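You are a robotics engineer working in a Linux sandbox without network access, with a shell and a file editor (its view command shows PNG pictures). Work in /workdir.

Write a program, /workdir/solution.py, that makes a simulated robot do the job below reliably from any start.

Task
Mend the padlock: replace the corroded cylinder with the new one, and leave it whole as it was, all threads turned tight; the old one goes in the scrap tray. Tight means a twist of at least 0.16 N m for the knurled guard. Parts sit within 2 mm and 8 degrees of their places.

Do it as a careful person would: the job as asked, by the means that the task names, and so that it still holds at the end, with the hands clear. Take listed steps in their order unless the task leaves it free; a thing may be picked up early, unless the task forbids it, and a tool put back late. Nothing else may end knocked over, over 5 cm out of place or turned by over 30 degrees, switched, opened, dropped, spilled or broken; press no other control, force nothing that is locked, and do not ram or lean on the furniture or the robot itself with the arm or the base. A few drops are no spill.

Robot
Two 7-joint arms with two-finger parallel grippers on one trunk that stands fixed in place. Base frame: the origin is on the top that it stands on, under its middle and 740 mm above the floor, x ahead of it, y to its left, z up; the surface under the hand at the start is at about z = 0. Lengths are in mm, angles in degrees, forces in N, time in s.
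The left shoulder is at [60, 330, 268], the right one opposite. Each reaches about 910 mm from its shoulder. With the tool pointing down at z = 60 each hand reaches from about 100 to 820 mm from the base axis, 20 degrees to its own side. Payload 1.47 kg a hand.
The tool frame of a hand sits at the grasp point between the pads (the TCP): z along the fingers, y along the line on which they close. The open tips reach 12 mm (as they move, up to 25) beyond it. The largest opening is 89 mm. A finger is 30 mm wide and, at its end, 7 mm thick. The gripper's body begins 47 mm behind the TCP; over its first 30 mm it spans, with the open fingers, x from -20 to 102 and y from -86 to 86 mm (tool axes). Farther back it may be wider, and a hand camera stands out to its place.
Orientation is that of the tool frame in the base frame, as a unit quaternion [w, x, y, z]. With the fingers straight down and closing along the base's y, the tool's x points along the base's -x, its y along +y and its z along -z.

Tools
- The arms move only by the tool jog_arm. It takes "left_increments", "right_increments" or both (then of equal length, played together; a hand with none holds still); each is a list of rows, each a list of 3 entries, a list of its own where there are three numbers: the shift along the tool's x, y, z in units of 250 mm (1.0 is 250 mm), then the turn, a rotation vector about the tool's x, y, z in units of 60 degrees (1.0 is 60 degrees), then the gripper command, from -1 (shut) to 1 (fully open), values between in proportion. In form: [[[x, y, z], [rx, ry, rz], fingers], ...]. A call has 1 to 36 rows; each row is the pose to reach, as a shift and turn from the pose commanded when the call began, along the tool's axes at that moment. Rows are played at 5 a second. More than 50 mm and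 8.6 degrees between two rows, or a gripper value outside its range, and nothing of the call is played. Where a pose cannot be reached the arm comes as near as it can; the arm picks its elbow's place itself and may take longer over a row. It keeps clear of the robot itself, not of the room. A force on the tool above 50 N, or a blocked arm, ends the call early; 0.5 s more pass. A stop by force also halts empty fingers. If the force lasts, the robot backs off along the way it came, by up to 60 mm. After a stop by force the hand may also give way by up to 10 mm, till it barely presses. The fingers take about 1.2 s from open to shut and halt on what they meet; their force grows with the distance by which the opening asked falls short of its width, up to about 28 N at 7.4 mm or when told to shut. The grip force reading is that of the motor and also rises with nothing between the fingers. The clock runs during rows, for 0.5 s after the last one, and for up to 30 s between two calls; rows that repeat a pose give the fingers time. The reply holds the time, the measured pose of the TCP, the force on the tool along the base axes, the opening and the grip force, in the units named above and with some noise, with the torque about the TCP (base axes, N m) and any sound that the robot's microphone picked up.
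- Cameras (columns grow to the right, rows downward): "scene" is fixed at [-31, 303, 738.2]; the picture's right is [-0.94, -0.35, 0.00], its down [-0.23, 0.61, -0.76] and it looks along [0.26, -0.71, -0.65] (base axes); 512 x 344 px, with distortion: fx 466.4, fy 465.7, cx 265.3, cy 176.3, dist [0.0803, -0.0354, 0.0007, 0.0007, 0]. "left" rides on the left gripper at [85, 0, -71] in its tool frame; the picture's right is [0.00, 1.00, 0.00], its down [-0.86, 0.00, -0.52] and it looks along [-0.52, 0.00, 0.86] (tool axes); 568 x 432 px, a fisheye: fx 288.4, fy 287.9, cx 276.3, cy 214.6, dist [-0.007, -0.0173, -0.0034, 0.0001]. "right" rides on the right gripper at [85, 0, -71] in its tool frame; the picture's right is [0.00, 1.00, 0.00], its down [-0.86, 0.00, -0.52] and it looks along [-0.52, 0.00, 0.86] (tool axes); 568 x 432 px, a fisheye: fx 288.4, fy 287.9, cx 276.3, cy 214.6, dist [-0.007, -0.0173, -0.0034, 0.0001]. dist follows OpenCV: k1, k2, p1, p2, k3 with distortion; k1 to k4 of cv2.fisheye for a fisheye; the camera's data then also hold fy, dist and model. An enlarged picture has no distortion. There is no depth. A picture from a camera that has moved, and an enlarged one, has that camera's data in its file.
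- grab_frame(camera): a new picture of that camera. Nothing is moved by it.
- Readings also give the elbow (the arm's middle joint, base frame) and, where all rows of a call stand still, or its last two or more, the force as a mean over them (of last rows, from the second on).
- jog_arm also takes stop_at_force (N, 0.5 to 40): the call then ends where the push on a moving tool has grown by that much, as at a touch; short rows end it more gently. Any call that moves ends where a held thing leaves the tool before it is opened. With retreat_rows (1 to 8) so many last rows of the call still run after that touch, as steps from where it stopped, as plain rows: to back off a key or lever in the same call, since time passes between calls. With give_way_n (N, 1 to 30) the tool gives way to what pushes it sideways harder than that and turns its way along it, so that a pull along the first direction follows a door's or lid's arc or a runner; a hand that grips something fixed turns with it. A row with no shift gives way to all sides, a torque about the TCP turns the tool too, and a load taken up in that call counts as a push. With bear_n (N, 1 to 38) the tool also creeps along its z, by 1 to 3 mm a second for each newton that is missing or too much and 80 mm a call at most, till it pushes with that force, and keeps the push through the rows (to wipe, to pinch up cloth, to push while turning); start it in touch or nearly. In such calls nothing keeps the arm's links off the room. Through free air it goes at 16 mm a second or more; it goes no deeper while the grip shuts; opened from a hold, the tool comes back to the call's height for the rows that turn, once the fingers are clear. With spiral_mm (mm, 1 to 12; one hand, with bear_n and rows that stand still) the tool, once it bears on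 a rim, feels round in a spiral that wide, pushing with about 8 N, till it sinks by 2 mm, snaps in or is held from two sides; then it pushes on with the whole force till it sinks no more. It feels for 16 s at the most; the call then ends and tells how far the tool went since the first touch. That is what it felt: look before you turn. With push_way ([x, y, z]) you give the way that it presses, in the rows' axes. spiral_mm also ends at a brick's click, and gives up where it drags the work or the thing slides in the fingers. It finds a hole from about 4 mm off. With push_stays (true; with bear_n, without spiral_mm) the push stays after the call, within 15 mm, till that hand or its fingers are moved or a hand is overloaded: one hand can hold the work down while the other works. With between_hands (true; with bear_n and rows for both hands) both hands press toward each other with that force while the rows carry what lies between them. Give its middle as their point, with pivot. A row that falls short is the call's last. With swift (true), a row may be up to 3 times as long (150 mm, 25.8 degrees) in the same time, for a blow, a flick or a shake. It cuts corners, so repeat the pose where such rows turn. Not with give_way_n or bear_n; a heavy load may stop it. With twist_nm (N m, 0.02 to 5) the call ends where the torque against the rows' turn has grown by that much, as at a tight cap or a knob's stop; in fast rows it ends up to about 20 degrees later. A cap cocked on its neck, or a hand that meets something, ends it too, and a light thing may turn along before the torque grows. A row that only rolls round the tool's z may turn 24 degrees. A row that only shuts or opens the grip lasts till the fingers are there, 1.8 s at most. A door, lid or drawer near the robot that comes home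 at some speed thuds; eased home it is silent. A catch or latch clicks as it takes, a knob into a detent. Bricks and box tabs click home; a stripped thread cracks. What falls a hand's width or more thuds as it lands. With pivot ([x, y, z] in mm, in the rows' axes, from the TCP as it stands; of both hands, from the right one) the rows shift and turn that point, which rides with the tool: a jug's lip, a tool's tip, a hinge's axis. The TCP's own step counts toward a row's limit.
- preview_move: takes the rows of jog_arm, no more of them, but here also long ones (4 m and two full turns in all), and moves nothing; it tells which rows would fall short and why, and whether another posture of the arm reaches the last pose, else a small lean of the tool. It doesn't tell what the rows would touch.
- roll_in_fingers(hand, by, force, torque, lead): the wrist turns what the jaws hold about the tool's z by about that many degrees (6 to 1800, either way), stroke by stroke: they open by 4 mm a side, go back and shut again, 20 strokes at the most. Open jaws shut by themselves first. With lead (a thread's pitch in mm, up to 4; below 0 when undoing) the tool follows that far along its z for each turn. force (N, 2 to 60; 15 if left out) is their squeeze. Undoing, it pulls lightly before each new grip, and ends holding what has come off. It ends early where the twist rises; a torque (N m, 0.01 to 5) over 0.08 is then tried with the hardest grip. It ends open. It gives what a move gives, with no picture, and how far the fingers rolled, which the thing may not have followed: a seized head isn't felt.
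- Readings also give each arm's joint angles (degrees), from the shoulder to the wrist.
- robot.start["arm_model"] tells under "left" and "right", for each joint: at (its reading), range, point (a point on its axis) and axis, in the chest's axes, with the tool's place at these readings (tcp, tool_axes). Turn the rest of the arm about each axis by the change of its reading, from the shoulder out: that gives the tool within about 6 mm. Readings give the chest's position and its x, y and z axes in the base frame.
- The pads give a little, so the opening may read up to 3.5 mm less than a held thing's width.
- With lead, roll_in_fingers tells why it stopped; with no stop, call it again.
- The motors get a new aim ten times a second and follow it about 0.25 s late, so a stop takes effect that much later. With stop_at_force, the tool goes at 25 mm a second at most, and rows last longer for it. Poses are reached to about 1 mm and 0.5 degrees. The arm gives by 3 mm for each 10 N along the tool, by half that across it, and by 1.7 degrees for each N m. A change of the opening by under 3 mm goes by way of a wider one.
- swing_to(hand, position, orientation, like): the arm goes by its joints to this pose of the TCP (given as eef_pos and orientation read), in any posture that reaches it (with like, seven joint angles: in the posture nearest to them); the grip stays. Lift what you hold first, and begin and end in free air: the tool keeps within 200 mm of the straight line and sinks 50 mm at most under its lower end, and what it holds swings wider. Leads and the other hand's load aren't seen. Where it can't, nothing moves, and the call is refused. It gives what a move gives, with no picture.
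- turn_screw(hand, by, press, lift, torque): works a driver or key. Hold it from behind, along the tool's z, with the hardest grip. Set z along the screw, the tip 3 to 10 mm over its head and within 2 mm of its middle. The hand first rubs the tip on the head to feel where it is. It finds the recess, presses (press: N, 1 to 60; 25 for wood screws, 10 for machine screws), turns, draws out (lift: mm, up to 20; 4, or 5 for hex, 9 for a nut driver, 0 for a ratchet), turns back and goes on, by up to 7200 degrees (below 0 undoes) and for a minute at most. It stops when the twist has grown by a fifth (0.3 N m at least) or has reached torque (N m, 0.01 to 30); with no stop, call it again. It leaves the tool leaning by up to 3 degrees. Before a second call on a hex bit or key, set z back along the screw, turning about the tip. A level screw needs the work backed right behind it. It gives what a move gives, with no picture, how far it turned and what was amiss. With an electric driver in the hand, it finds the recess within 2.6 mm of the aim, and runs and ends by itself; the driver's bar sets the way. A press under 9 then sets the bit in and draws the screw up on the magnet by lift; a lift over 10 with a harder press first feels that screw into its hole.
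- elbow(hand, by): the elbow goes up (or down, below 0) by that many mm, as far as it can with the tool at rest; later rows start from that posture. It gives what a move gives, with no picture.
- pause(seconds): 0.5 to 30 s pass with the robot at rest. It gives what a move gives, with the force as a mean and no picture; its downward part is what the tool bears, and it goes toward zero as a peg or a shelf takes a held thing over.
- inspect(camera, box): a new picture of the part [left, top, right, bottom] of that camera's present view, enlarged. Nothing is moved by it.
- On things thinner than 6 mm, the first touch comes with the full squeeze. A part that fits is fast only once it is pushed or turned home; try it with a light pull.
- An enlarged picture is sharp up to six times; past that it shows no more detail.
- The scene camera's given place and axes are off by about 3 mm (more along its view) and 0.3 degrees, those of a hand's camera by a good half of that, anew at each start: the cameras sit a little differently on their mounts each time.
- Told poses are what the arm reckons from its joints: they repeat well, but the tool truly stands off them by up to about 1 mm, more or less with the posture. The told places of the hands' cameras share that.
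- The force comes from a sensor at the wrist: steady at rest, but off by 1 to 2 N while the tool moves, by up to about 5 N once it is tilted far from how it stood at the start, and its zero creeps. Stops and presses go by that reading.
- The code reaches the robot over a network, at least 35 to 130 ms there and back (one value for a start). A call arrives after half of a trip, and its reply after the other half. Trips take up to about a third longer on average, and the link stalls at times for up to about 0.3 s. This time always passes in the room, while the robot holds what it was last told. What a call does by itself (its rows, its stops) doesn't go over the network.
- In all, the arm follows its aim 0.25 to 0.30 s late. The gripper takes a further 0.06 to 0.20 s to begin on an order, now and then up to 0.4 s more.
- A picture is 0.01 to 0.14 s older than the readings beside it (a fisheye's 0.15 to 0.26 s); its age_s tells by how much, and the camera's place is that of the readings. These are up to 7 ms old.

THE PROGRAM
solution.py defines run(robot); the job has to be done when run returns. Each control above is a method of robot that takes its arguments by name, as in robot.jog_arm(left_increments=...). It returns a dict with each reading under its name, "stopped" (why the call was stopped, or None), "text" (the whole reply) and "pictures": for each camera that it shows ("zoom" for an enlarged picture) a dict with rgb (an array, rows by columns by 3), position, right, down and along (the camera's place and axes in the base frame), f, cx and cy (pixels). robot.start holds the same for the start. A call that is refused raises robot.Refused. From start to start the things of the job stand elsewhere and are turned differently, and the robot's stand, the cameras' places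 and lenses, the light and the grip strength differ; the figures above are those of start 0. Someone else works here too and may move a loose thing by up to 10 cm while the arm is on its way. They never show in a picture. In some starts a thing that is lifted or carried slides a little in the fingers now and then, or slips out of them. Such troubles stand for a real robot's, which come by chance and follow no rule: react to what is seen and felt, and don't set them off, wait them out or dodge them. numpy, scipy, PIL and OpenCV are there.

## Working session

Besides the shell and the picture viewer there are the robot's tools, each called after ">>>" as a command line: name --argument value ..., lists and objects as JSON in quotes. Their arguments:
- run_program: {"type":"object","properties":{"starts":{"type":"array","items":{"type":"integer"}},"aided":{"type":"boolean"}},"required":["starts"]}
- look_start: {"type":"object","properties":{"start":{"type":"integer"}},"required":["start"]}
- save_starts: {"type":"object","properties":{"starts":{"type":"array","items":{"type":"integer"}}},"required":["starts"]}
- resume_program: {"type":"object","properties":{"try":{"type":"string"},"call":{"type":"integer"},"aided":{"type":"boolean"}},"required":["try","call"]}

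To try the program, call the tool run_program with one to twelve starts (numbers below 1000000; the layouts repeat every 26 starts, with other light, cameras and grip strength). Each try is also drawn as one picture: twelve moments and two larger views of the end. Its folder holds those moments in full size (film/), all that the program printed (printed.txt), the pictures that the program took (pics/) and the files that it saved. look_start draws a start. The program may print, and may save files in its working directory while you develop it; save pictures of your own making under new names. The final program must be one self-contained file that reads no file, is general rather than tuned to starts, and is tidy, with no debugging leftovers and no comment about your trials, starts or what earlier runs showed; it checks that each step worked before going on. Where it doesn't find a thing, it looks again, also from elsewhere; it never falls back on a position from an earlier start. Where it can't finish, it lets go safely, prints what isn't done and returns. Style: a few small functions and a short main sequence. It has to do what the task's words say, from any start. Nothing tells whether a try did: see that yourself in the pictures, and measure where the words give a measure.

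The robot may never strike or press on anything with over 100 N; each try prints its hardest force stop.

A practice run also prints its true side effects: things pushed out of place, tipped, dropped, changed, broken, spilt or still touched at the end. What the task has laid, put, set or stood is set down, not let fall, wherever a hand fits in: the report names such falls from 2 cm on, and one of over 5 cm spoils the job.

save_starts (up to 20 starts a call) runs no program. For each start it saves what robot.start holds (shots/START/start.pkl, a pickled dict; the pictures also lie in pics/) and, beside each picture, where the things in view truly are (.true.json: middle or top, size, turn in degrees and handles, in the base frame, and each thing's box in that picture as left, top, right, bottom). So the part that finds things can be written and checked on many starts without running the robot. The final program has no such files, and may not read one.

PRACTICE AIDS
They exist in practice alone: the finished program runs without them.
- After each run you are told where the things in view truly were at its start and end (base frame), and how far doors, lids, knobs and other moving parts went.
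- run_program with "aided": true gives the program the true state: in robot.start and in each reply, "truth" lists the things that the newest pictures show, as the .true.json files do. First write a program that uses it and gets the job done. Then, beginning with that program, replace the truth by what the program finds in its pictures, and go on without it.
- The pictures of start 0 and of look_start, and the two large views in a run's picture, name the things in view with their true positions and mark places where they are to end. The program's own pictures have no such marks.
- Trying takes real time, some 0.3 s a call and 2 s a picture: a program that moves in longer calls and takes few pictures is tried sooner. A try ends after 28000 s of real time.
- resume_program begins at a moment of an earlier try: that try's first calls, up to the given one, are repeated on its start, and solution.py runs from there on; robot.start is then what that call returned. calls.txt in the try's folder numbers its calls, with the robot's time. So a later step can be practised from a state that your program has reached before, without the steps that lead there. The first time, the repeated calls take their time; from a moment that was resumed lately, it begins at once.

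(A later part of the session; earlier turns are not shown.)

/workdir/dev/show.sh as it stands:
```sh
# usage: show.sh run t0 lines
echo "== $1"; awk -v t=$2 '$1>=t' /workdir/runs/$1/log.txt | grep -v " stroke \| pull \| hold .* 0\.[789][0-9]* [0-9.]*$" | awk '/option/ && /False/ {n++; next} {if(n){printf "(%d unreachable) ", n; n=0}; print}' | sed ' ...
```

>>> run_program --starts '[32,4,11,20,2,8,19,21,25,13]'

```text
start 32: the program ran to its end; ended at 1646 s after 1165 calls; force stops 0; side effects: none; picture: runs/027_start32/film.png
truly, at the start (base frame, mm): new cylinder middle [189.0, -211.0, 17.0], turned 160.0 degrees; weather cover middle [198.0, -360.0, 109.0], turned -90.0 degrees; scrap top [101.0, -519.0, 4.0], turned -112.0 degrees; leaflet middle [447.0, 200.0, 133.0], turned -90.0 degrees; leaflet middle [446.0, -261.0, 133.0], turned -84.0 degrees; knurled nut middle [253.0, 5.0, 5.0], turned -90.0 degrees; steel collar middle [248.0, 85.0, 4.0], turned -90.0 degrees; scrap tray middle [101.0, -519.0, 15.0], turned -112.0 degrees; number dial middle [158.0, 20.0, 4.0], turned 10.0 degrees
truly, at the end (base frame, mm): new cylinder middle [198.0, -360.0, 103.0], turned -92.0 degrees; knurled guard middle [198.0, -360.0, 112.0], turned -92.0 degrees; weather cover middle [198.0, -360.0, 109.0], turned -91.0 degrees; corroded cylinder middle [100.0, -520.0, 21.0], turned 148.0 degrees; scrap top [101.0, -519.0, 4.0], turned -112.0 degrees; padlock body middle [198.0, -360.0, 58.0], turned -91.0 degrees; leaflet middle [446.0, -261.0, 133.0], turned -84.0 degrees; leaflet middle [447.0, 200.0, 133.0], turned -90.0 degrees; scrap tray middle [101.0, -519.0, 15.0], turned -112.0 degrees; steel collar middle [248.0, 85.0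, 4.0], turned -90.0 degrees; knurled nut middle [253.0, 5.0, 5.0], turned -90.0 degrees; dial lock body middle [248.0, 377.0, 58.0], turned -90.0 degrees
Trouble: TEST drop of the weather cover.
Trouble: the scrap tray is not where it was expected.
Trouble: TEST drop of the new cylinder.
Trouble: the new cylinder was not found.
Trouble: there is no pose that the arm can reach.
Trouble: TEST drop of the knurled guard.
The padlock is mended.

start 4: the program ran to its end; ended at 727 s after 579 calls; force stops 0; side effects: none; picture: runs/027_start4/film.png
truly, at the start (base frame, mm): new cylinder middle [150.0, -71.0, 17.0], turned -16.0 degrees; knurled guard middle [198.0, -260.0, 112.0], turned -90.0 degrees; weather cover middle [198.0, -260.0, 109.0], turned -90.0 degrees; corroded cylinder middle [198.0, -260.0, 103.0], turned -90.0 degrees; scrap top [310.0, -261.0, 4.0], turned 94.0 degrees; leaflet middle [503.0, -296.0, 133.0], turned -85.0 degrees; knurled nut middle [253.0, 105.0, 5.0], turned -90.0 degrees; leaflet middle [447.0, 300.0, 133.0], turned -90.0 degrees; scrap tray middle [310.0, -261.0, 15.0], turned 94.0 degrees; padlock body middle [198.0, -260.0, 58.0], turned -90.0 degrees
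truly, at the end (base frame, mm): new cylinder middle [150.0, -71.0, 17.0], turned -16.0 degrees; knurled guard middle [276.0, -415.0, 12.0], turned -116.0 degrees; weather cover middle [298.0, -246.0, 21.0], turned -88.0 degrees; corroded cylinder middle [325.0, -132.0, 17.0], turned -53.0 degrees; scrap top [310.0, -260.0, 4.0], turned 94.0 degrees; padlock body middle [198.0, -260.0, 58.0], turned -89.0 degrees; scrap tray middle [310.0, -260.0, 15.0], turned 94.0 degrees; leaflet middle [503.0, -296.0, 133.0], turned -85.0 degrees; leaflet middle [447.0, 300.0, 133.0], turned -90.0 degrees; knurled nut middle [253.0, 105.0, 5.0], turned -90.0 degrees; steel collar middle [248.0, 185.0, 4.0], turned -90.0 degrees
Trouble: TEST drop of the weather cover.
Trouble: TEST drop of the knurled guard.
Trouble: there is no pose that the arm can reach.
Trouble: there is no pose that the arm can reach.
Trouble: there is no pose that the arm can reach.
Trouble: there is no pose that the arm can reach.
Trouble: the scrap tray was not found.
Trouble: there is no pose that the arm can reach.
Trouble: there is no pose that the arm can reach.
Trouble: there is no pose that the arm can reach.
Trouble: there is no pose that the arm can reach.
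Trouble: there is no pose that the arm can reach.
Trouble: there is no pose that the arm can reach.
Trouble: there is no pose that the arm can reach.
Trouble: there is no pose that the arm can reach.
Trouble: there is no pose that the arm can reach.
Not done: put the corroded cylinder in the scrap tray; put the new cylinder in; screw the guard on; tighten the guard; put the cover on.

start 11: the program ran to its end; ended at 1470 s after 1235 calls; force stops 4, the hardest at 56 N; side effects: none; picture: runs/027_start11/film.png
truly, at the start (base frame, mm): new cylinder middle [108.0, -243.0, 17.0], turned 16.0 degrees; knurled guard middle [198.0, -260.0, 112.0], turned -90.0 degrees; weather cover middle [198.0, -260.0, 109.0], turned -90.0 degrees; corroded cylinder middle [198.0, -260.0, 103.0], turned -90.0 degrees; scrap top [254.0, -433.0, 4.0], turned -114.0 degrees; leaflet middle [468.0, -286.0, 133.0], turned -78.0 degrees; scrap tray middle [254.0, -433.0, 15.0], turned -114.0 degrees; knurled nut middle [253.0, 105.0, 5.0], turned -90.0 degrees; padlock body middle [198.0, -260.0, 58.0], turned -90.0 degrees; steel collar middle [248.0, 185.0, 4.0], turned -90.0 degrees; leaflet middle [447.0, 300.0, 133.0], turned -90.0 degrees; number dial middle [158.0, 120.0, 4.0], turned 10.0 degrees
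truly, at the end (base frame, mm): new cylinder middle [108.0, -243.0, 17.0], turned 16.0 degrees; knurled guard middle [242.0, -265.0, 16.0], turned -118.0 degrees; weather cover middle [228.0, -84.0, 17.0], turned -34.0 degrees; corroded cylinder middle [198.0, -260.0, 103.0], turned -90.0 degrees; scrap top [254.0, -433.0, 4.0], turned -114.0 degrees; padlock body middle [198.0, -260.0, 58.0], turned -90.0 degrees; leaflet middle [468.0, -286.0, 133.0], turned -78.0 degrees; scrap tray middle [254.0, -433.0, 15.0], turned -114.0 degrees; leaflet middle [447.0, 300.0, 133.0], turned -90.0 degrees; knurled nut middle [253.0, 105.0, 5.0], turned -90.0 degrees; steel collar middle [248.0, 185.0, 4.0], turned -90.0 degrees
Trouble: TEST drop of the knurled guard.
Trouble: the arm did not get to its goal.
Trouble: the arm did not get to its goal.
Trouble: the arm did not get to its goal.
Trouble: the arm did not get to its goal.
Trouble: the knurled guard was not found.
Trouble: the knurled guard was not found.
Trouble: there is no pose that the arm can reach.
Trouble: the knurled guard was not found.
Trouble: the knurled guard was not found.
Trouble: the knurled guard was not found.
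Trouble: the knurled guard was not found.
Trouble: the knurled guard was not found.
Trouble: there is no pose that the arm can reach.
Not done: unscrew the guard; put the corroded cylinder in the scrap tray; put the new cylinder in; screw the guard on; tighten the guard; put the cover on.

start 20: the program ran to its end; ended at 3019 s after 2339 calls; force stops 0; side effects: none; picture: runs/027_start20/film.png
truly, at the start (base frame, mm): new cylinder middle [145.0, -212.0, 17.0], turned -15.0 degrees; knurled guard middle [198.0, -310.0, 112.0], turned -90.0 degrees; weather cover middle [198.0, -310.0, 109.0], turned -90.0 degrees; corroded cylinder middle [198.0, -310.0, 103.0], turned -90.0 degrees; scrap top [190.0, -490.0, 4.0], turned -130.0 degrees; knurled nut middle [253.0, 55.0, 5.0], turned -90.0 degrees; steel collar middle [248.0, 135.0, 4.0], turned -90.0 degrees; number dial middle [158.0, 70.0, 4.0], turned 10.0 degrees; padlock body middle [198.0, -310.0, 58.0], turned -90.0 degrees; leaflet middle [447.0, 250.0, 133.0], turned -90.0 degrees; scrap tray middle [190.0, -490.0, 15.0], turned -130.0 degrees
truly, at the end (base frame, mm): new cylinder middle [145.0, -212.0, 17.0], turned -15.0 degrees; knurled guard middle [198.0, -310.0, 116.0], turned -54.0 degrees; weather cover middle [301.0, -84.0, 17.0], turned -44.0 degrees; corroded cylinder middle [198.0, -310.0, 103.0], turned -90.0 degrees; scrap top [190.0, -490.0, 4.0], turned -130.0 degrees; padlock body middle [198.0, -310.0, 58.0], turned -90.0 degrees; leaflet middle [477.0, -355.0, 133.0], turned -81.0 degrees; scrap tray middle [190.0, -490.0, 15.0], turned -130.0 degrees; leaflet middle [447.0, 250.0, 133.0], turned -90.0 degrees; steel collar middle [248.0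, 135.0, 4.0], turned -90.0 degrees; knurled nut middle [253.0, 55.0, 5.0], turned -90.0 degrees; number dial middle [158.0, 145.0, 4.0], turned 175.0 degrees
Trouble: TEST drop of the knurled guard.
Trouble: the knurled guard was not found.
Trouble: the knurled guard was not found.
Trouble: the knurled guard was not found.
Trouble: the corroded cylinder was not found.
Trouble: the corroded cylinder was not found.
Trouble: the corroded cylinder was not found.
Trouble: the corroded cylinder was not found.
Trouble: the corroded cylinder was not found.
Trouble: the corroded cylinder was not found.
Trouble: the corroded cylinder was not found.
Trouble: the corroded cylinder was not found.
Trouble: the corroded cylinder was not found.
Trouble: the corroded cylinder was not found.
Trouble: the corroded cylinder was not found.
Trouble: the corroded cylinder was not found.
Trouble: the corroded cylinder was not found.
Trouble: the corroded cylinder was not found.
Not done: put the corroded cylinder in the scrap tray; put the new cylinder in; screw the guard on; tighten the guard; put the cover on.

start 2: the program ran to its end; ended at 935 s after 643 calls; force stops 0; side effects: none; picture: runs/027_start2/film.png
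truly, at the start (base frame, mm): new cylinder middle [57.0, -208.0, 17.0], turned -29.0 degrees; knurled guard middle [198.0, -360.0, 112.0], turned -90.0 degrees; weather cover middle [198.0, -360.0, 109.0], turned -90.0 degrees; corroded cylinder middle [198.0, -360.0, 103.0], turned -90.0 degrees; scrap top [177.0, -533.0, 4.0], turned -78.0 degrees; knurled nut middle [253.0, 5.0, 5.0], turned -90.0 degrees; scrap tray middle [177.0, -533.0, 15.0], turned -78.0 degrees; leaflet middle [447.0, 200.0, 133.0], turned -90.0 degrees; steel collar middle [248.0, 85.0, 4.0], turned -90.0 degrees; number dial middle [158.0, 20.0, 4.0], turned 10.0 degrees; number dial middle [158.0, 95.0, 4.0], turned 175.0 degrees; number dial middle [83.0, 10.0, 4.0], turned 80.0 degrees
truly, at the end (base frame, mm): new cylinder middle [198.0, -360.0, 103.0], turned -91.0 degrees; knurled guard middle [198.0, -360.0, 112.0], turned -114.0 degrees; weather cover middle [198.0, -360.0, 109.0], turned 89.0 degrees; corroded cylinder middle [177.0, -533.0, 21.0], turned -104.0 degrees; scrap top [177.0, -533.0, 4.0], turned -78.0 degrees; padlock body middle [198.0, -360.0, 58.0], turned -91.0 degrees; leaflet middle [476.0, -360.0, 133.0], turned -89.0 degrees; leaflet middle [447.0, 200.0, 133.0], turned -90.0 degrees; scrap tray middle [177.0, -533.0, 15.0], turned -78.0 degrees; steel collar middle [248.0, 85.0, 4.0], turned -90.0 degrees; knurled nut middle [253.0, 5.0, 5.0], turned -90.0 degrees; dial lock body middle [248.0, 377.0, 58.0], turned -90.0 degrees
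Trouble: TEST drop of the knurled guard.
Trouble: TEST drop of the new cylinder.
Trouble: TEST drop of the weather cover.
The padlock is mended.

start 8: the program ran to its end; ended at 1020 s after 731 calls; force stops 0; side effects: none; picture: runs/027_start8/film.png
truly, at the start (base frame, mm): new cylinder middle [250.0, -301.0, 17.0], turned -63.0 degrees; knurled guard middle [198.0, -310.0, 112.0], turned -90.0 degrees; weather cover middle [198.0, -310.0, 109.0], turned -90.0 degrees; corroded cylinder middle [198.0, -310.0, 103.0], turned -90.0 degrees; scrap top [184.0, -505.0, 4.0], turned -94.0 degrees; leaflet middle [407.0, -208.0, 133.0], turned -82.0 degrees; knurled nut middle [253.0, 55.0, 5.0], turned -90.0 degrees; padlock body middle [198.0, -310.0, 58.0], turned -90.0 degrees; scrap tray middle [184.0, -505.0, 15.0], turned -94.0 degrees; steel collar middle [248.0, 135.0, 4.0], turned -90.0 degrees; number dial middle [158.0, 70.0, 4.0], turned 10.0 degrees
truly, at the end (base frame, mm): new cylinder middle [198.0, -310.0, 103.0], turned -91.0 degrees; knurled guard middle [198.0, -310.0, 112.0], turned -40.0 degrees; weather cover middle [198.0, -310.0, 109.0], turned -91.0 degrees; corroded cylinder middle [187.0, -505.0, 21.0], turned -99.0 degrees; scrap top [184.0, -505.0, 4.0], turned -94.0 degrees; padlock body middle [198.0, -310.0, 58.0], turned -91.0 degrees; leaflet middle [407.0, -208.0, 133.0], turned -82.0 degrees; leaflet middle [447.0, 250.0, 133.0], turned -90.0 degrees; scrap tray middle [184.0, -505.0, 15.0], turned -94.0 degrees; steel collar middle [248.0, 135.0, 4.0], turned -90.0 degrees; knurled nut middle [253.0, 55.0, 5.0], turned -90.0 degrees
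Trouble: TEST drop of the weather cover.
Trouble: TEST drop of the knurled guard.
Trouble: the corroded cylinder slipped out of the fingers.
Trouble: TEST drop of the new cylinder.
Trouble: the new cylinder slipped out of the fingers.
The padlock is mended.

start 19: the program ran to its end; ended at 3091 s after 2383 calls; force stops 0; side effects: none; picture: runs/027_start19/film.png
truly, at the start (base frame, mm): new cylinder middle [63.0, -205.0, 17.0], turned 80.0 degrees; knurled guard middle [198.0, -260.0, 112.0], turned -90.0 degrees; weather cover middle [198.0, -260.0, 109.0], turned -90.0 degrees; corroded cylinder middle [198.0, -260.0, 103.0], turned -90.0 degrees; scrap top [192.0, -436.0, 4.0], turned -103.0 degrees; padlock body middle [198.0, -260.0, 58.0], turned -90.0 degrees; scrap tray middle [192.0, -436.0, 15.0], turned -103.0 degrees; leaflet middle [382.0, -163.0, 133.0], turned -86.0 degrees; knurled nut middle [253.0, 105.0, 5.0], turned -90.0 degrees
truly, at the end (base frame, mm): new cylinder middle [63.0, -205.0, 17.0], turned 80.0 degrees; knurled guard middle [199.0, -254.0, 120.0], turned -55.0 degrees; weather cover middle [325.0, -469.0, 17.0], turned -162.0 degrees; corroded cylinder middle [198.0, -260.0, 103.0], turned -90.0 degrees; scrap top [192.0, -436.0, 4.0], turned -103.0 degrees; padlock body middle [198.0, -260.0, 58.0], turned -90.0 degrees; leaflet middle [384.0, -164.0, 133.0], turned -86.0 degrees; scrap tray middle [192.0, -436.0, 15.0], turned -103.0 degrees; leaflet middle [447.0, 300.0, 133.0], turned -90.0 degrees; knurled nut middle [253.0, 105.0, 5.0], turned -90.0 degrees; steel collar middle [248.0, 185.0, 4.0], turned -90.0 degrees
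Trouble: TEST drop of the knurled guard.
Trouble: the knurled guard was not found.
Trouble: the knurled guard was not found.
Trouble: the knurled guard was not found.
Trouble: the knurled guard was not found.
Trouble: the knurled guard was not found.
Trouble: the corroded cylinder was not found.
Trouble: the corroded cylinder was not found.
Trouble: the corroded cylinder was not found.
Trouble: the corroded cylinder was not found.
Trouble: the corroded cylinder was not found.
Trouble: the corroded cylinder was not found.
Trouble: the corroded cylinder was not found.
Trouble: the corroded cylinder was not found.
Trouble: the corroded cylinder was not found.
Trouble: the corroded cylinder was not found.
Trouble: the corroded cylinder was not found.
Trouble: the corroded cylinder was not found.
Trouble: the corroded cylinder was not found.
Trouble: the corroded cylinder was not found.
Not done: put the corroded cylinder in the scrap tray; put the new cylinder in; screw the guard on; tighten the guard; put the cover on.

start 21: the program ran to its end; ended at 4689 s after 2294 calls; force stops 0; side effects: pl old was dropped, not set down; picture: runs/027_start21/film.png
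truly, at the start (base frame, mm): new cylinder middle [254.0, -408.0, 17.0], turned -113.0 degrees; knurled guard middle [198.0, -310.0, 112.0], turned -90.0 degrees; weather cover middle [198.0, -310.0, 109.0], turned -90.0 degrees; corroded cylinder middle [198.0, -310.0, 103.0], turned -90.0 degrees; scrap top [164.0, -484.0, 4.0], turned -116.0 degrees; leaflet middle [433.0, -255.0, 133.0], turned -88.0 degrees; leaflet middle [447.0, 250.0, 133.0], turned -90.0 degrees; knurled nut middle [253.0, 55.0, 5.0], turned -90.0 degrees; scrap tray middle [164.0, -484.0, 15.0], turned -116.0 degrees; steel collar middle [248.0, 135.0, 4.0], turned -90.0 degrees
truly, at the end (base frame, mm): new cylinder middle [198.0, -310.0, 103.0], turned -90.0 degrees; knurled guard middle [198.0, -310.0, 112.0], turned -95.0 degrees; weather cover middle [251.0, -60.0, 17.0], turned -35.0 degrees; corroded cylinder middle [154.0, -450.0, 11.0], turned -125.0 degrees; scrap top [168.0, -469.0, 4.0], turned -117.0 degrees; padlock body middle [198.0, -310.0, 58.0], turned -91.0 degrees; leaflet middle [433.0, -255.0, 133.0], turned -88.0 degrees; scrap tray middle [168.0, -469.0, 15.0], turned -117.0 degrees; leaflet middle [447.0, 250.0, 133.0], turned -90.0 degrees; steel collar middle [248.0, 135.0, 4.0], turned -90.0 degrees; knurled nut middle [253.0, 55.0, 5.0], turned -90.0 degrees
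Trouble: TEST drop of the corroded cylinder.
Trouble: TEST drop of the new cylinder.
Trouble: the new cylinder is not where it was expected.
Trouble: there is no pose that the arm can reach.
Trouble: there is no pose that the arm can reach.
Trouble: there is no pose that the arm can reach.
Trouble: there is no pose that the arm can reach.
Trouble: TEST drop of the weather cover.
Trouble: the weather cover does not go on.
Trouble: the weather cover does not go on.
Trouble: the weather cover does not go on.
Trouble: the weather cover does not go on.
Trouble: the weather cover does not go on.
Trouble: the weather cover does not go on.
Trouble: the weather cover does not go on.
Trouble: the weather cover does not go on.
Trouble: the weather cover does not go on.
Trouble: the arm did not get to its goal.
Trouble: the weather cover does not go on.
Trouble: the weather cover does not go on.
Trouble: the weather cover does not go on.
Not done: put the cover on.

start 25: the program ran to its end; ended at 981 s after 826 calls; force stops 1, the hardest at 72 N; side effects: stock carton was pushed out of place; dial lock leaflet was pushed out of place; dl dial was pushed out of place; dl nut was pushed out of place; dl collar was pushed out of place; picture: runs/027_start25/film.png
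truly, at the start (base frame, mm): new cylinder middle [196.0, -261.0, 17.0], turned 51.0 degrees; knurled guard middle [198.0, -360.0, 112.0], turned -90.0 degrees; weather cover middle [198.0, -360.0, 109.0], turned -90.0 degrees; corroded cylinder middle [198.0, -360.0, 103.0], turned -90.0 degrees; scrap top [222.0, -537.0, 4.0], turned -97.0 degrees; scrap tray middle [222.0, -537.0, 15.0], turned -97.0 degrees; knurled nut middle [253.0, 5.0, 5.0], turned -90.0 degrees; leaflet middle [447.0, 200.0, 133.0], turned -90.0 degrees; steel collar middle [248.0, 85.0, 4.0], turned -90.0 degrees; number dial middle [158.0, 20.0, 4.0], turned 10.0 degrees
truly, at the end (base frame, mm): new cylinder middle [196.0, -260.0, 17.0], turned 51.0 degrees; knurled guard middle [198.0, -360.0, 116.0], turned -55.0 degrees; weather cover middle [37.0, -564.0, 17.0], turned 174.0 degrees; corroded cylinder middle [198.0, -360.0, 103.0], turned -90.0 degrees; scrap top [222.0, -537.0, 4.0], turned -97.0 degrees; padlock body middle [198.0, -360.0, 58.0], turned -90.0 degrees; scrap tray middle [222.0, -537.0, 15.0], turned -97.0 degrees; leaflet middle [354.0, -64.0, 138.0], turned -70.0 degrees; leaflet middle [388.0, 375.0, 133.0], turned -104.0 degrees; dial lock body middle [248.0, 377.0, 58.0], turned -90.0 degrees
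Trouble: TEST drop of the knurled guard.
Trouble: the knurled guard was not found.
Trouble: the arm did not get to its goal.
Trouble: the knurled guard was not found.
Trouble: the knurled guard was not found.
Trouble: the knurled guard was not found.
Trouble: there is no clear way for the arm.
Trouble: there is no clear way for the arm.
Trouble: there is no clear way for the arm.
Trouble: there is no clear way for the arm.
Trouble: there is no clear way for the arm.
Trouble: there is no clear way for the arm.
Trouble: there is no clear way for the arm.
Trouble: there is no clear way for the arm.
Trouble: there is no clear way for the arm.
Trouble: there is no clear way for the arm.
Trouble: there is no clear way for the arm.
Trouble: there is no clear way for the arm.
Trouble: there is no clear way for the arm.
Trouble: there is no clear way for the arm.
Trouble: there is no clear way for the arm.
Trouble: there is no clear way for the arm.
Trouble: there is no clear way for the arm.
Trouble: there is no clear way for the arm.
Trouble: there is no clear way for the arm.
Trouble: there is no clear way for the arm.
Trouble: there is no clear way for the arm.
Trouble: there is no clear way for the arm.
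Not done: unscrew the guard; put the corroded cylinder in the scrap tray; put the new cylinder in; screw the guard on; tighten the guard; put the cover on.

start 13: the program ran to its end; ended at 1313 s after 905 calls; force stops 0; side effects: pl old was dropped, not set down; picture: runs/027_start13/film.png
truly, at the start (base frame, mm): new cylinder middle [214.0, -385.0, 17.0], turned 29.0 degrees; knurled guard middle [198.0, -260.0, 112.0], turned -90.0 degrees; weather cover middle [198.0, -260.0, 109.0], turned -90.0 degrees; corroded cylinder middle [198.0, -260.0, 103.0], turned -90.0 degrees; scrap top [105.0, -142.0, 4.0], turned -126.0 degrees; leaflet middle [471.0, -286.0, 133.0], turned -77.0 degrees; padlock body middle [198.0, -260.0, 58.0], turned -90.0 degrees; knurled nut middle [253.0, 105.0, 5.0], turned -90.0 degrees; scrap tray middle [105.0, -142.0, 15.0], turned -126.0 degrees; steel collar middle [248.0, 185.0, 4.0], turned -90.0 degrees; number dial middle [158.0, 120.0, 4.0], turned 10.0 degrees; leaflet middle [447.0, 300.0, 133.0], turned -90.0 degrees
truly, at the end (base frame, mm): new cylinder middle [214.0, -385.0, 17.0], turned 29.0 degrees; knurled guard middle [253.0, -132.0, 12.0], turned -38.0 degrees; weather cover middle [276.0, -36.0, 17.0], turned -36.0 degrees; corroded cylinder middle [110.0, -204.0, 7.0], turned 162.0 degrees; scrap top [85.0, -130.0, 4.0], turned -122.0 degrees; padlock body middle [198.0, -260.0, 58.0], turned -89.0 degrees; leaflet middle [471.0, -286.0, 133.0], turned -77.0 degrees; leaflet middle [447.0, 300.0, 133.0], turned -90.0 degrees; scrap tray middle [85.0, -130.0, 15.0], turned -122.0 degrees; knurled nut middle [253.0, 105.0, 5.0], turned -90.0 degrees; steel collar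 middle [248.0, 185.0, 4.0], turned -90.0 degrees
Trouble: TEST drop of the corroded cylinder.
Trouble: there is no pose that the arm can reach.
Trouble: there is no pose that the arm can reach.
Trouble: there is no pose that the arm can reach.
Trouble: there is no pose that the arm can reach.
Trouble: there is no pose that the arm can reach.
Trouble: there is no pose that the arm can reach.
Trouble: there is no pose that the arm can reach.
Trouble: there is no pose that the arm can reach.
Trouble: there is no pose that the arm can reach.
Trouble: there is no pose that the arm can reach.
Trouble: there is no pose that the arm can reach.
Trouble: there is no pose that the arm can reach.
Trouble: there is no pose that the arm can reach.
Not done: put the corroded cylinder in the scrap tray; put the new cylinder in; screw the guard on; tighten the guard; put the cover on.
```

```bash
cd /workdir && sh dev/show.sh 027_start25 225 75
```

```text
== 027_start25
237 DROP knurled guard [208.2 -346.9 182.5][-0.2 0.2 41.9]v 2 21
237 TROUBLE TEST drop of the knurled guard
264 option 6 0 [258.1 -498.4 280. ][-0. 0. -40.4]v [259.9 -40.4 280. -0. -0. ] 317.67 True
267 see knurled guard [283.2 -509.6 16.8][69.8 68.6 68.5] 0.45 0 flipped 0.57 0.43
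267 option 6 10.34 [343.1 -511.6 206.8][-0. 0. -1.8]v [336.3 -32.7 206.8 30.9 -0. ] 319.82 True
272 see knurled guard [285.6 -503.7 16.9][5.5 124.7 124.7] 0.31 0 flipped 0.34 0
272 option 6 0 [249.4 -547.4 280. ][-0. 0. -48.9]v [288.3 -48.9 280. -0. -0. ] 334.9 True
276 see knurled guard [270.9 -573.1 16.8][73.6 62.3 62.1] 0.4 0 flipped 0.41 0
276 option 7 7.33 [330.3 -581.8 146.7][-0. 0. -8.1]v [369.4 -43. 146.7 34.8 -0. ] 319.15 True
280 see knurled guard [270.9 -575.3 16.7][29.2 -87.6 -41.5] 0.15 0 flipped 0.12 0
280 option 6 0 [324.3 -559.6 280. ][-0. 0. -41.]v [350.1 -41. 280. -0. -0. ] 377.12 True
284 see knurled guard [332.9 -574. 16.8][28.6 111.1 111.1] 0.0 0 flipped 0.0 0
284 option 6 0 [42.6 -529.2 280. ][-0. 0. -95.]v [200. -95. 280. 0. -0.] 287.15 True
289 see knurled guard [-61.1 -437.5 16.9][72.6 63.9 63.9] 0.08 0 flipped 0.1 0
289 option 6 0 [318.5 -99.5 280. ][-0. -0. 41.7]v [346.4 41.7 280. 0. -0. ] 374.41 True
298 see knurled guard [332.3 -91.1 16.9][86.7 28.3 28.3] 0.0 0 flipped 0.0 0
316 option 6 0 [250. -552.7 280. ][-0. 0. -49.5]v [292.7 -49.5 280. 0. -0. ] 337.72 True
320 see knurled guard [272.3 -564. 16.8][72.4 64.6 64.4] 0.37 0 flipped 0.38 0
320 option 6 10.34 [331.7 -571.4 206.7][-0. 0. -7.1]v [363.5 -41.6 206.7 34.5 -0. ] 342.26 True
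324 see knurled guard [270.1 -561.1 16.8][81. 46.4 46.4] 0.15 0 flipped 0.13 0
324 option 6 0 [42.6 -529.2 280. ][-0. 0. -95.]v [200. -95. 280. 0. -0.] 287.15 True
329 see knurled guard [-64.8 -513.6 16.8][90. -0. -0.] 0.13 0 flipped 0.11 0
329 option 6 0 [241.1 -16.2 280. ][-0. -0. 60.]v [362.3 60. 280. 0. -0. ] 386.05 True
340 see knurled guard [252.7 5.6 11.3][-0. -0. 16.2] 0.34 0 flipped 0.33 0
340 option 6 0 [89.1 -25.8 280. ][-0. -0. 84.5]v [305.6 84.5 280. 0. -0. ] 346.1 True
344 see knurled guard [84.4 11. 11.6][-0. -0. 2.7] 0.5 0 flipped 0.45 0
344 option 10 10.08 [84.4 11. 201.6][-0. -0. 40.9]v [341.9 85.9 201.6 -45. -0. ] 321.43 True
348 see knurled guard [88.5 12.5 11.5][0. 0. 12.2] 0.35 0 flipped 0.33 0
348 option 6 0 [152.3 -4.9 280. ][-0. -0. 74.2]v [337.9 74.2 280. 0. -0. ] 368.34 True
352 see knurled guard [160.2 21.7 11.5][-0. -0. -1.7] 0.54 0 flipped 0.47 0
352 option 10 7.08 [160.2 21.7 141.5][-0. -0. 74.1]v [365.7 74.1 141.5 0. -0. ] 313.78 True
356 see knurled guard [161.3 26.3 11.1][0.1 0. 6.5] 0.27 0 flipped 0.33 0
356 TROUBLE the knurled guard was not found
382 option 6 0 [258.9 -493.9 280. ][-0. 0. -39.5]v [257.7 -39.5 280. 0. -0. ] 316.38 True
388 see knurled guard [283.5 -510.1 16.8][70.1 68.2 68.1] 0.48 3.46 flipped 0.55 0.48
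388 option 6 10.34 [343.5 -511.8 206.8][-0. 0. -1.6]v [336.8 -32.7 206.8 31.1 -0. ] 320.17 True
392 see knurled guard [279.6 -504.1 16.9][18.7 117.5 117.5] 0.28 0 flipped 0.29 0
392 option 6 0 [248.4 -547. 280. ][-0. 0. -49.]v [287.4 -49. 280. 0. -0. ] 334.34 True
396 see knurled guard [273.1 -555. 16.8][72.4 64.4 64.3] 0.45 0 flipped 0.4 0
396 option 7 7.65 [332.7 -562. 146.7][-0. 0. -6.9]v [358. -40.4 146.7 33.5 -0. ] 308.78 True
401 see knurled guard [272.9 -552.5 16.8][71.8 65.3 65.3] 0.14 0 flipped 0.14 0
401 option 6 0 [322.5 -561.2 280. ][-0. 0. -41.4]v [349.8 -41.4 280. 0. -0. ] 376.89 True
405 see knurled guard [332.1 -572.8 16.8][28.3 111.3 111.3] 0.0 0 flipped 0.0 0
405 option 6 0 [318.5 -99.5 280. ][-0. -0. 41.7]v [346.4 41.7 280. 0. -0. ] 374.41 True
412 see knurled guard [353. -94.3 16.9][32.8 108.1 108.1] 0.05 0 flipped 0.03 0
412 option 6 0 [41. -547.2 280. ][-0. 0. -95.]v [218. -95. 280. 0. -0.] 295.39 True
421 see knurled guard [-9.2 -579.4 16.8][54.3 88.7 88.7] 0.23 0 flipped 0.31 0
437 option 6 0 [319.9 -299.9 280. ][-0. -0. 6.6]v [261.6 6.6 280. 0. -0. ] 318.66 True
442 see knurled guard [335.5 -308.1 16.9][69.2 69.5 69.4] 0.29 0 flipped 0.3 0
442 option 6 0 [42.6 -529.2 280. ][-0. 0. -95.]v [200. -95. 280. 0. -0.] 287.15 True
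448 see knurled guard [-29.7 -384.6 16.8][90. -0.3 -0.3] 0.14 0 flipped 0.12 0
448 option 6 0 [177.5 -549.3 280. ][-0. 0. -61.8]v [248.8 -61.8 280. 0. -0. ] 311.34 True
452 see knurled guard [183.5 -566.6 16.9][72.4 64.3 64.2] 0.29 0 flipped 0.25 0
452 option 6 0 [248.4 -547.3 280. ][-0. 0. -49.1]v [287.6 -49.1 280. 0. -0. ] 334.45 True
456 see knurled guard [273. -556.2 16.8][72.5 64.4 64.2] 0.48 0 flipped 0.44 0
456 option 7 7.34 [332.4 -563.4 146.7][-0. 0. -7.2]v [358.7 -40.6 146.7 33.4 -0. ] 309.42 True
460 see knurled guard [271.6 -561.8 16.8][74.7 60. 60. ] 0.13 0 flipped 0.1 0
460 option 6 0 [289.9 -140.3 280. ][-0. -0. 39.5]v [298.1 39.5 280. 0. -0. ] 341.19 True
465 stop: stopped in row 20 (right hand): the force on the tool passed its limit at 72 N (the readings are fro
465 short [327. -182.1 283.8][-1.9 0.1 32. ]v [289.9 -140.3 280. ][-0. -0. 39.5]v stopped in row 20 (right hand): the force on the tool passed its lim
465 TROUBLE the arm did not get to its goal
490 option 6 0 [224.3 -215.9 280. ][-0. -0. 34.8]v [200. 34.8 280. 0. -0. ] 287.15 True
493 see knurled guard [187.3 -257.4 16.8][90. 1.4 1.4] 0.11 0 flipped 0.13 0
493 option 6 0 [204.4 -139.3 280. ][-0. -0. 52.9]v [239.2 52.9 280. 0. -0. ] 306.11 True
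497 see knurled guard [233.5 -109.5 16.8][67.5 72. 72. ] 0.53 4.91 flipped 0.6 8.99
497 option 7 7.34 [293.3 -105.9 146.8][-0. -0. 3.4]v [323.5 43.8 146.8 -40.4 -0. ] 277.66 True
501 see knurled guard [240.2 -108.1 16.8][89.3 13. 13. ] 0.12 0 flipped 0.1 0
501 option 6 0 [42.6 -130.8 280. ][-0. -0. 95.]v [200. 95. 280. 0. -0.] 287.15 True
507 see knurled guard [-17.4 -303.3 16.8][15.4 119.5 119.5] 0.15 0 flipped 0.11 0
507 option 6 0 [210.9 -575.1 280. ][-0. 0. -58.4]v [287.9 -58.4 280. 0. -0. ] 334.62 True
515 see knurled guard [236.6 -586.4 16.9][11.3 121.8 121.7] 0.19 0 flipped 0.1 0
515 option 6 0 [42.6 -529.2 280. ][-0. 0. -95.]v [200. -95. 280. 0. -0.] 287.15 True
520 see knurled guard [-46.2 -338.9 16.8][82.5 42.5 42.5] 0.05 0 flipped 0.05 0
536 option 6 0 [302.8 -274.2 280. ][-0. -0. 13.]v [249.2 13. 280. -0. -0. ] 311.55 True
540 see knurled guard [345.9 -262.7 16.9][89.2 13.8 13.8] 0.4 5.92 flipped 0.4 5.92
```

View /workdir/runs/027_start25/film.png

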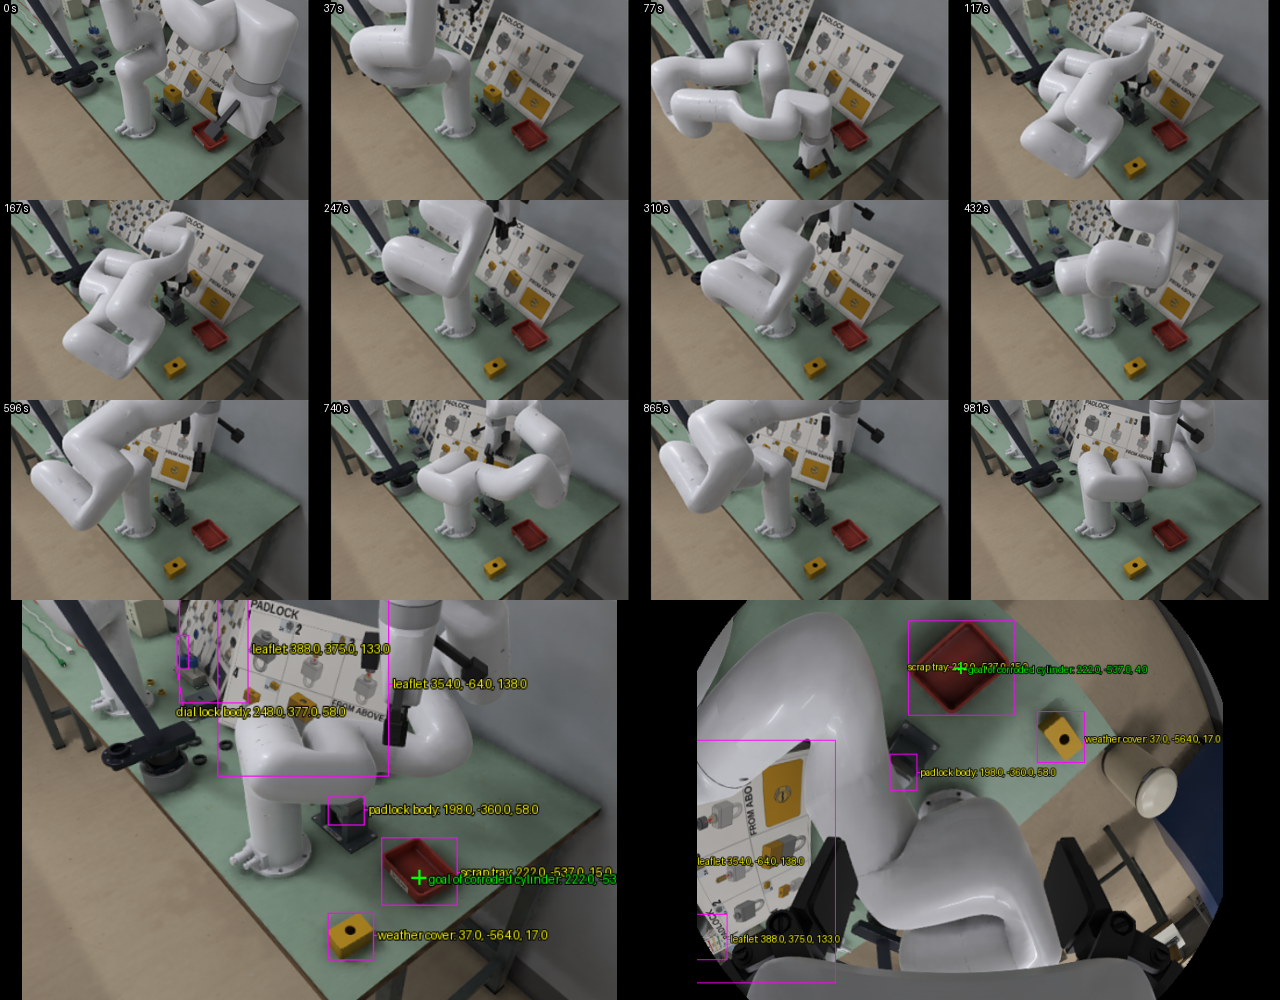

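```bash
cd /workdir && grep -n "DROP\|TROUBLE" runs/027_start21/log.txt | cut -c1-120 | head -12; t=$(grep "DROP weather" runs/027_start21/log.txt | cut -d' ' -f1); sh dev/show.sh 027_start21 $t 34; sh dev/show.sh 027_start11 230 24
```

```text
40:288 DROP corroded cylinder [ 166.1 -483.3  127.4][  0.2   0.1 -11. ]v 11 16
41:288 TROUBLE TEST drop of the corroded cylinder
83:496 DROP new cylinder [ 258.  -380.3  142.8][ 0.3 -0.2  1.4]v 7 18
84:496 TROUBLE TEST drop of the new cylinder
92:526 TROUBLE the new cylinder is not where it was expected
99:577 TROUBLE there is no pose that the arm can reach
106:628 TROUBLE there is no pose that the arm can reach
113:683 TROUBLE there is no pose that the arm can reach
120:737 TROUBLE there is no pose that the arm can reach
210:1272 DROP weather cover [ 217.8 -198.5  161.1][-0.   0.2 38.4]v 5 17
211:1272 TROUBLE TEST drop of the weather cover
255:1573 TROUBLE the weather cover does not go on
== 027_start21
1272 DROP weather cover [217.8 -198.5 161.1][-0. 0.2 38.4]v 5 17
1272 TROUBLE TEST drop of the weather cover
1286 option 6 0 [288.7 -141.9 280. ][-0. -0. 39.4]v [296.1 39.4 280. 0. -0. ] 339.9 True
1292 see weather cover [307.9 -123.3 17.2][0. 0.1 100.5] 0.88 108.23 flipped 0.78 79.08
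1295 option 24 15.0 [300.6 -124.7 32.3][2.7 -29.9 10.2]v [316.3 40.5 32.3 -30. -30. ] 154.13 True
1299 see weather cover [307.3 -123. 17.8][-0. 0. -79.4] 0.88 110.89 flipped 0.86 78.82
1308 grasp weather cover [300.2 -124.4 33. ][2.7 -29.7 10.4]v 63.9 64.0 [-0.8 0.8 -0.1] 27.2
1310 option 220 -13.24 [196.8 -85.8 32.2][3.8 -29.6 14.3]v [279.9 60.7 32.2 -46.1 -29.7] 142.79 True
1327 set down weather cover [204. -83.9 18. ][-0.3 -0.2 -75.1] True 0.85
1342 option 6 0 [190. -108.7 280. ][-0. -0. 59.6]v [256.6 59.6 280. 0. -0. ] 315.77 True
1349 see weather cover [203.7 -83.9 17.5][-0. 0.1 105. ] 0.88 118.8 flipped 0.84 83.0
1351 option 86 0.0 [203.7 -83.9 30.4][-0.1 0. 15. ]v [285. 59.7 30.4 -44.7 0.1] 209.51 True
1356 see weather cover [204.4 -83.9 17.9][-0.1 0. -75.1] 0.94 120.83 flipped 0.96 80.27
1365 grasp weather cover [204. -84.2 30.5][-0.5 0.1 14.7]v 63.9 64.0 [-0.9 0.6 -0.1] 27.7
1367 hold weather cover [0. 0.2 12.9][0.5 -0.4 90. ]v change [0.2 -0.4 -0.2][0. 0.1 -0.2] 0.69 63.9
1373 body [197.5 -309.7 100.1][0. -0. -90.7] 0.68 25.3
1383 mount weather cover [0.4 0. 32.2] [-1.3 0.8 0.2]
1400 spiral weather cover [-2.7 0.7 32.2] [-1.1 0.5 4.7]
1401 mount weather cover [-2.8 0.6 32.1] [-1.6 0.6 0.7]
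1419 spiral weather cover [-5.5 0.9 32.1] [-1.1 0.3 4.6]
1420 mount weather cover [-5.4 1. 32.1] [-1.2 0.6 0.3]
1438 spiral weather cover [-8.3 2.1 32. ] [-1. 0.8 4.6]
1442 body [197.6 -309.7 100. ][0. -0. -90.8] 0.62 39.43
1446 hold weather cover [0. 0.2 12.8][0.6 -0.5 90.1]v change [0. 0.1 0. ][0.1 -0. -0. ] 0.69 63.9
1450 mount weather cover [0. 0. 32.3] [-1.1 0.5 0.2]
1467 spiral weather cover [-3. 0.4 32.2] [-1.2 0.4 4.6]
1468 mount weather cover [-3.2 0.4 32.2] [-1.9 0.9 1.3]
1485 spiral weather cover [-5.5 1.2 32.2] [-1.1 0.4 4.5]
1486 mount weather cover [-5.7 1.1 32.2] [-1.3 0.3 1. ]
1504 spiral weather cover [-8.9 1.7 32.1] [-1.1 0.4 4.6]
1507 body [197.6 -310. 100. ][0. -0. -90.6] 0.59 34.48
1518 mount weather cover [0.7 -0.7 32.2] [-1.3 0.7 0.1]
1535 spiral weather cover [-1.8 -0.6 32.3] [-1.2 0.3 4.6]
1536 mount weather cover [-2.1 0. 32. ] [-1.2 0.6 0.6]
== 027_start11
250 option 198 -14.52 [300.9 -299.8 29.7][-0.1 1.4 7.1]v [242.8 7.1 29.7 -0. 1.4] 173.3 True
265 DROP knurled guard [281.6 -286.1 158.3][-0.2 1.1 13.6]v 5 14
265 TROUBLE TEST drop of the knurled guard
292 option 6 0 [247. -259. 280.][-0. -0. 20.8]v [200. 20.8 280. 0. -0. ] 287.15 True
296 see knurled guard [242.8 -265.3 11.5][0. -0. 1.8] 0.45 0 flipped 0.46 1.94
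296 option 10 7.07 [242.8 -265.3 141.5][-0. -0. 19.5]v [194. 19.5 141.5 0. -0. ] 168.6 True
301 see knurled guard [240.9 -266.1 11.7][-0. 0. -0.9] 0.39 0 flipped 0.49 17.25
301 option 6 0 [276.5 -438.6 280. ][-0. 0. -26.6]v [242.2 -26.6 280. 0. -0. ] 307.73 True
306 see knurled guard [313.3 -438.9 16.8][79.1 51.1 51.1] 0.1 0 flipped 0.09 0
306 option 6 0 [42.6 -130.8 280. ][-0. -0. 95.]v [200. 95. 280. 0. -0.] 287.15 True
313 see knurled guard [-65.6 -229.8 16.9][90. -0. -0.] 0.1 0 flipped 0.12 0
313 option 6 0 [42.6 -529.2 280. ][-0. 0. -95.]v [200. -95. 280. 0. -0.] 287.15 True
323 see knurled guard [-55.2 -375.3 16.9][70.6 67.3 67.3] 0.08 0 flipped 0.09 0
323 option 6 0 [42.6 -130.8 280. ][-0. -0. 95.]v [200. 95. 280. 0. -0.] 287.15 True
332 see knurled guard [-55.8 -191.9 16.8][71.4 65.8 65.8] 0.02 0 flipped 0.02 0
350 option 6 0 [248.4 -262.8 280. ][-0. -0. 19.6]v [200. 19.6 280. 0. -0. ] 287.15 True
356 see knurled guard [244.3 -264.4 11.6][-0. 0.1 6.8] 0.47 0 flipped 0.34 0
356 option 10 7.08 [244.3 -264.4 141.6][-0. -0. 19.6]v [195.6 19.6 141.6 0. -0. ] 169.9 True
360 see knurled guard [244.4 -264.8 11.6][-0.1 0. -81.7] 0.45 0 flipped 0.39 0
360 option 6 0 [290. -415.3 280. ][-0. 0. -20.4]v [245.3 -20.4 280. 0. -0. ] 309.43 True
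365 see knurled guard [309. -413. 16.8][44.7 98.3 98.2] 0.21 0 flipped 0.22 0
365 option 6 0 [42.6 -529.2 280. ][-0. 0. -95.]v [200. -95. 280. 0. -0.] 287.15 True
370 see knurled guard [-65.4 -423.1 16.8][90. 0.2 0.2] 0.11 0 flipped 0.1 0
370 option 6 0 [45.4 -24. 280. ][-0. -0. 92.7]v [306.4 92.7 280. 0. -0. ] 346.64 True
```

```bash
cd /workdir && t=$(grep "DROP corr" runs/027_start13/log.txt | cut -d' ' -f1); sh dev/show.sh 027_start13 $t 22; python3 - <<'EOF'
from PIL import Image
ims=[Image.open(f'/workdir/runs/027_start{s}/film.png').crop((0,600,1280,1000)) for s in (11,13,21)]
o=Image.new('RGB',(1280,1200)); [o.paste(im,(0,400*i)) for i,im in enumerate(ims)]; o.save('/workdir/dev/a.png')
EOF
```

```text
== 027_start13
302 DROP corroded cylinder [182.4 -215.6 175.8][0.1 -0.3 10.2]v 3 14
302 TROUBLE TEST drop of the corroded cylinder
317 option 6 0 [83.5 -131.4 280. ][-0. -0. 83.3]v [200. 83.3 280. 0. -0. ] 287.15 True
325 see scrap tray [86.6 -130. 15.1][-0. -0. 57.8] 0.8 228.9 flipped 0.55 43.5
338 option 6 0 [164.1 -159.2 280. ][-0. -0. 58.6]v [200. 58.6 280. 0. -0. ] 287.15 True
344 see corroded cylinder [162.3 -158.7 6.6][3.9 107.8 98. ] 0.76 20.21 flipped 0.97 56.87
344 option 4 6.82 [190.4 -106.1 136.3][-0. -0. 62.1]v [259.1 59.8 136.3 2.3 -0. ] 216.42 True
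350 see corroded cylinder [161.4 -159.3 6.3][-53.3 -112.6 124.4] 0.98 62.03 flipped 0.86 72.22
(1 unreachable) 366 option 3 86.76 [177.4 -131.6 27.1][-0. -0. 149.3]v [230.6 59.4 27.1 89.9 -0. ] 154.67 True
379 nudged [177.4 -131.6 27.1][-0. -0. 149.3]v [153.8 -172.8 27.3][-0.2 -0.2 149.4]v None
380 TROUBLE there is no pose that the arm can reach
397 option 6 0 [83.7 -131.4 280. ][-0. -0. 83.2]v [200. 83.2 280. 0. -0. ] 287.15 True
405 see scrap tray [86.7 -129.8 15.1][-0. -0. 57.8] 0.82 230.9 flipped 0.54 39.5
418 option 6 0 [162.4 -158.2 280. ][-0. -0. 59.2]v [200. 59.2 280. 0. -0. ] 287.15 True
425 see corroded cylinder [136.8 -201.8 8.4][55.8 109.7 122.6] 0.64 28.52 flipped 0.82 45.58
425 option 4 6.91 [167.4 -151.2 138.1][-0. -0. 58.8]v [208.6 59. 138.1 -0.2 -0. ] 176.91 True
430 see corroded cylinder [135.5 -202.8 7.9][-8. -106.2 95.1] 0.77 41.6 flipped 0.67 46.39
442 TROUBLE there is no pose that the arm can reach
457 option 6 0 [84.1 -131.5 280. ][-0. -0. 83.1]v [200. 83.1 280. 0. -0. ] 287.15 True
464 see scrap tray [86.6 -129.4 15.1][-0. -0. 57.8] 0.82 228.9 flipped 0.43 0
478 option 6 0 [162.5 -158.3 280. ][-0. -0. 59.2]v [200. 59.2 280. 0. -0. ] 287.15 True
484 see corroded cylinder [136.1 -202. 8.4][55.7 109.8 122.6] 0.61 25.78 flipped 0.83 45.83
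```

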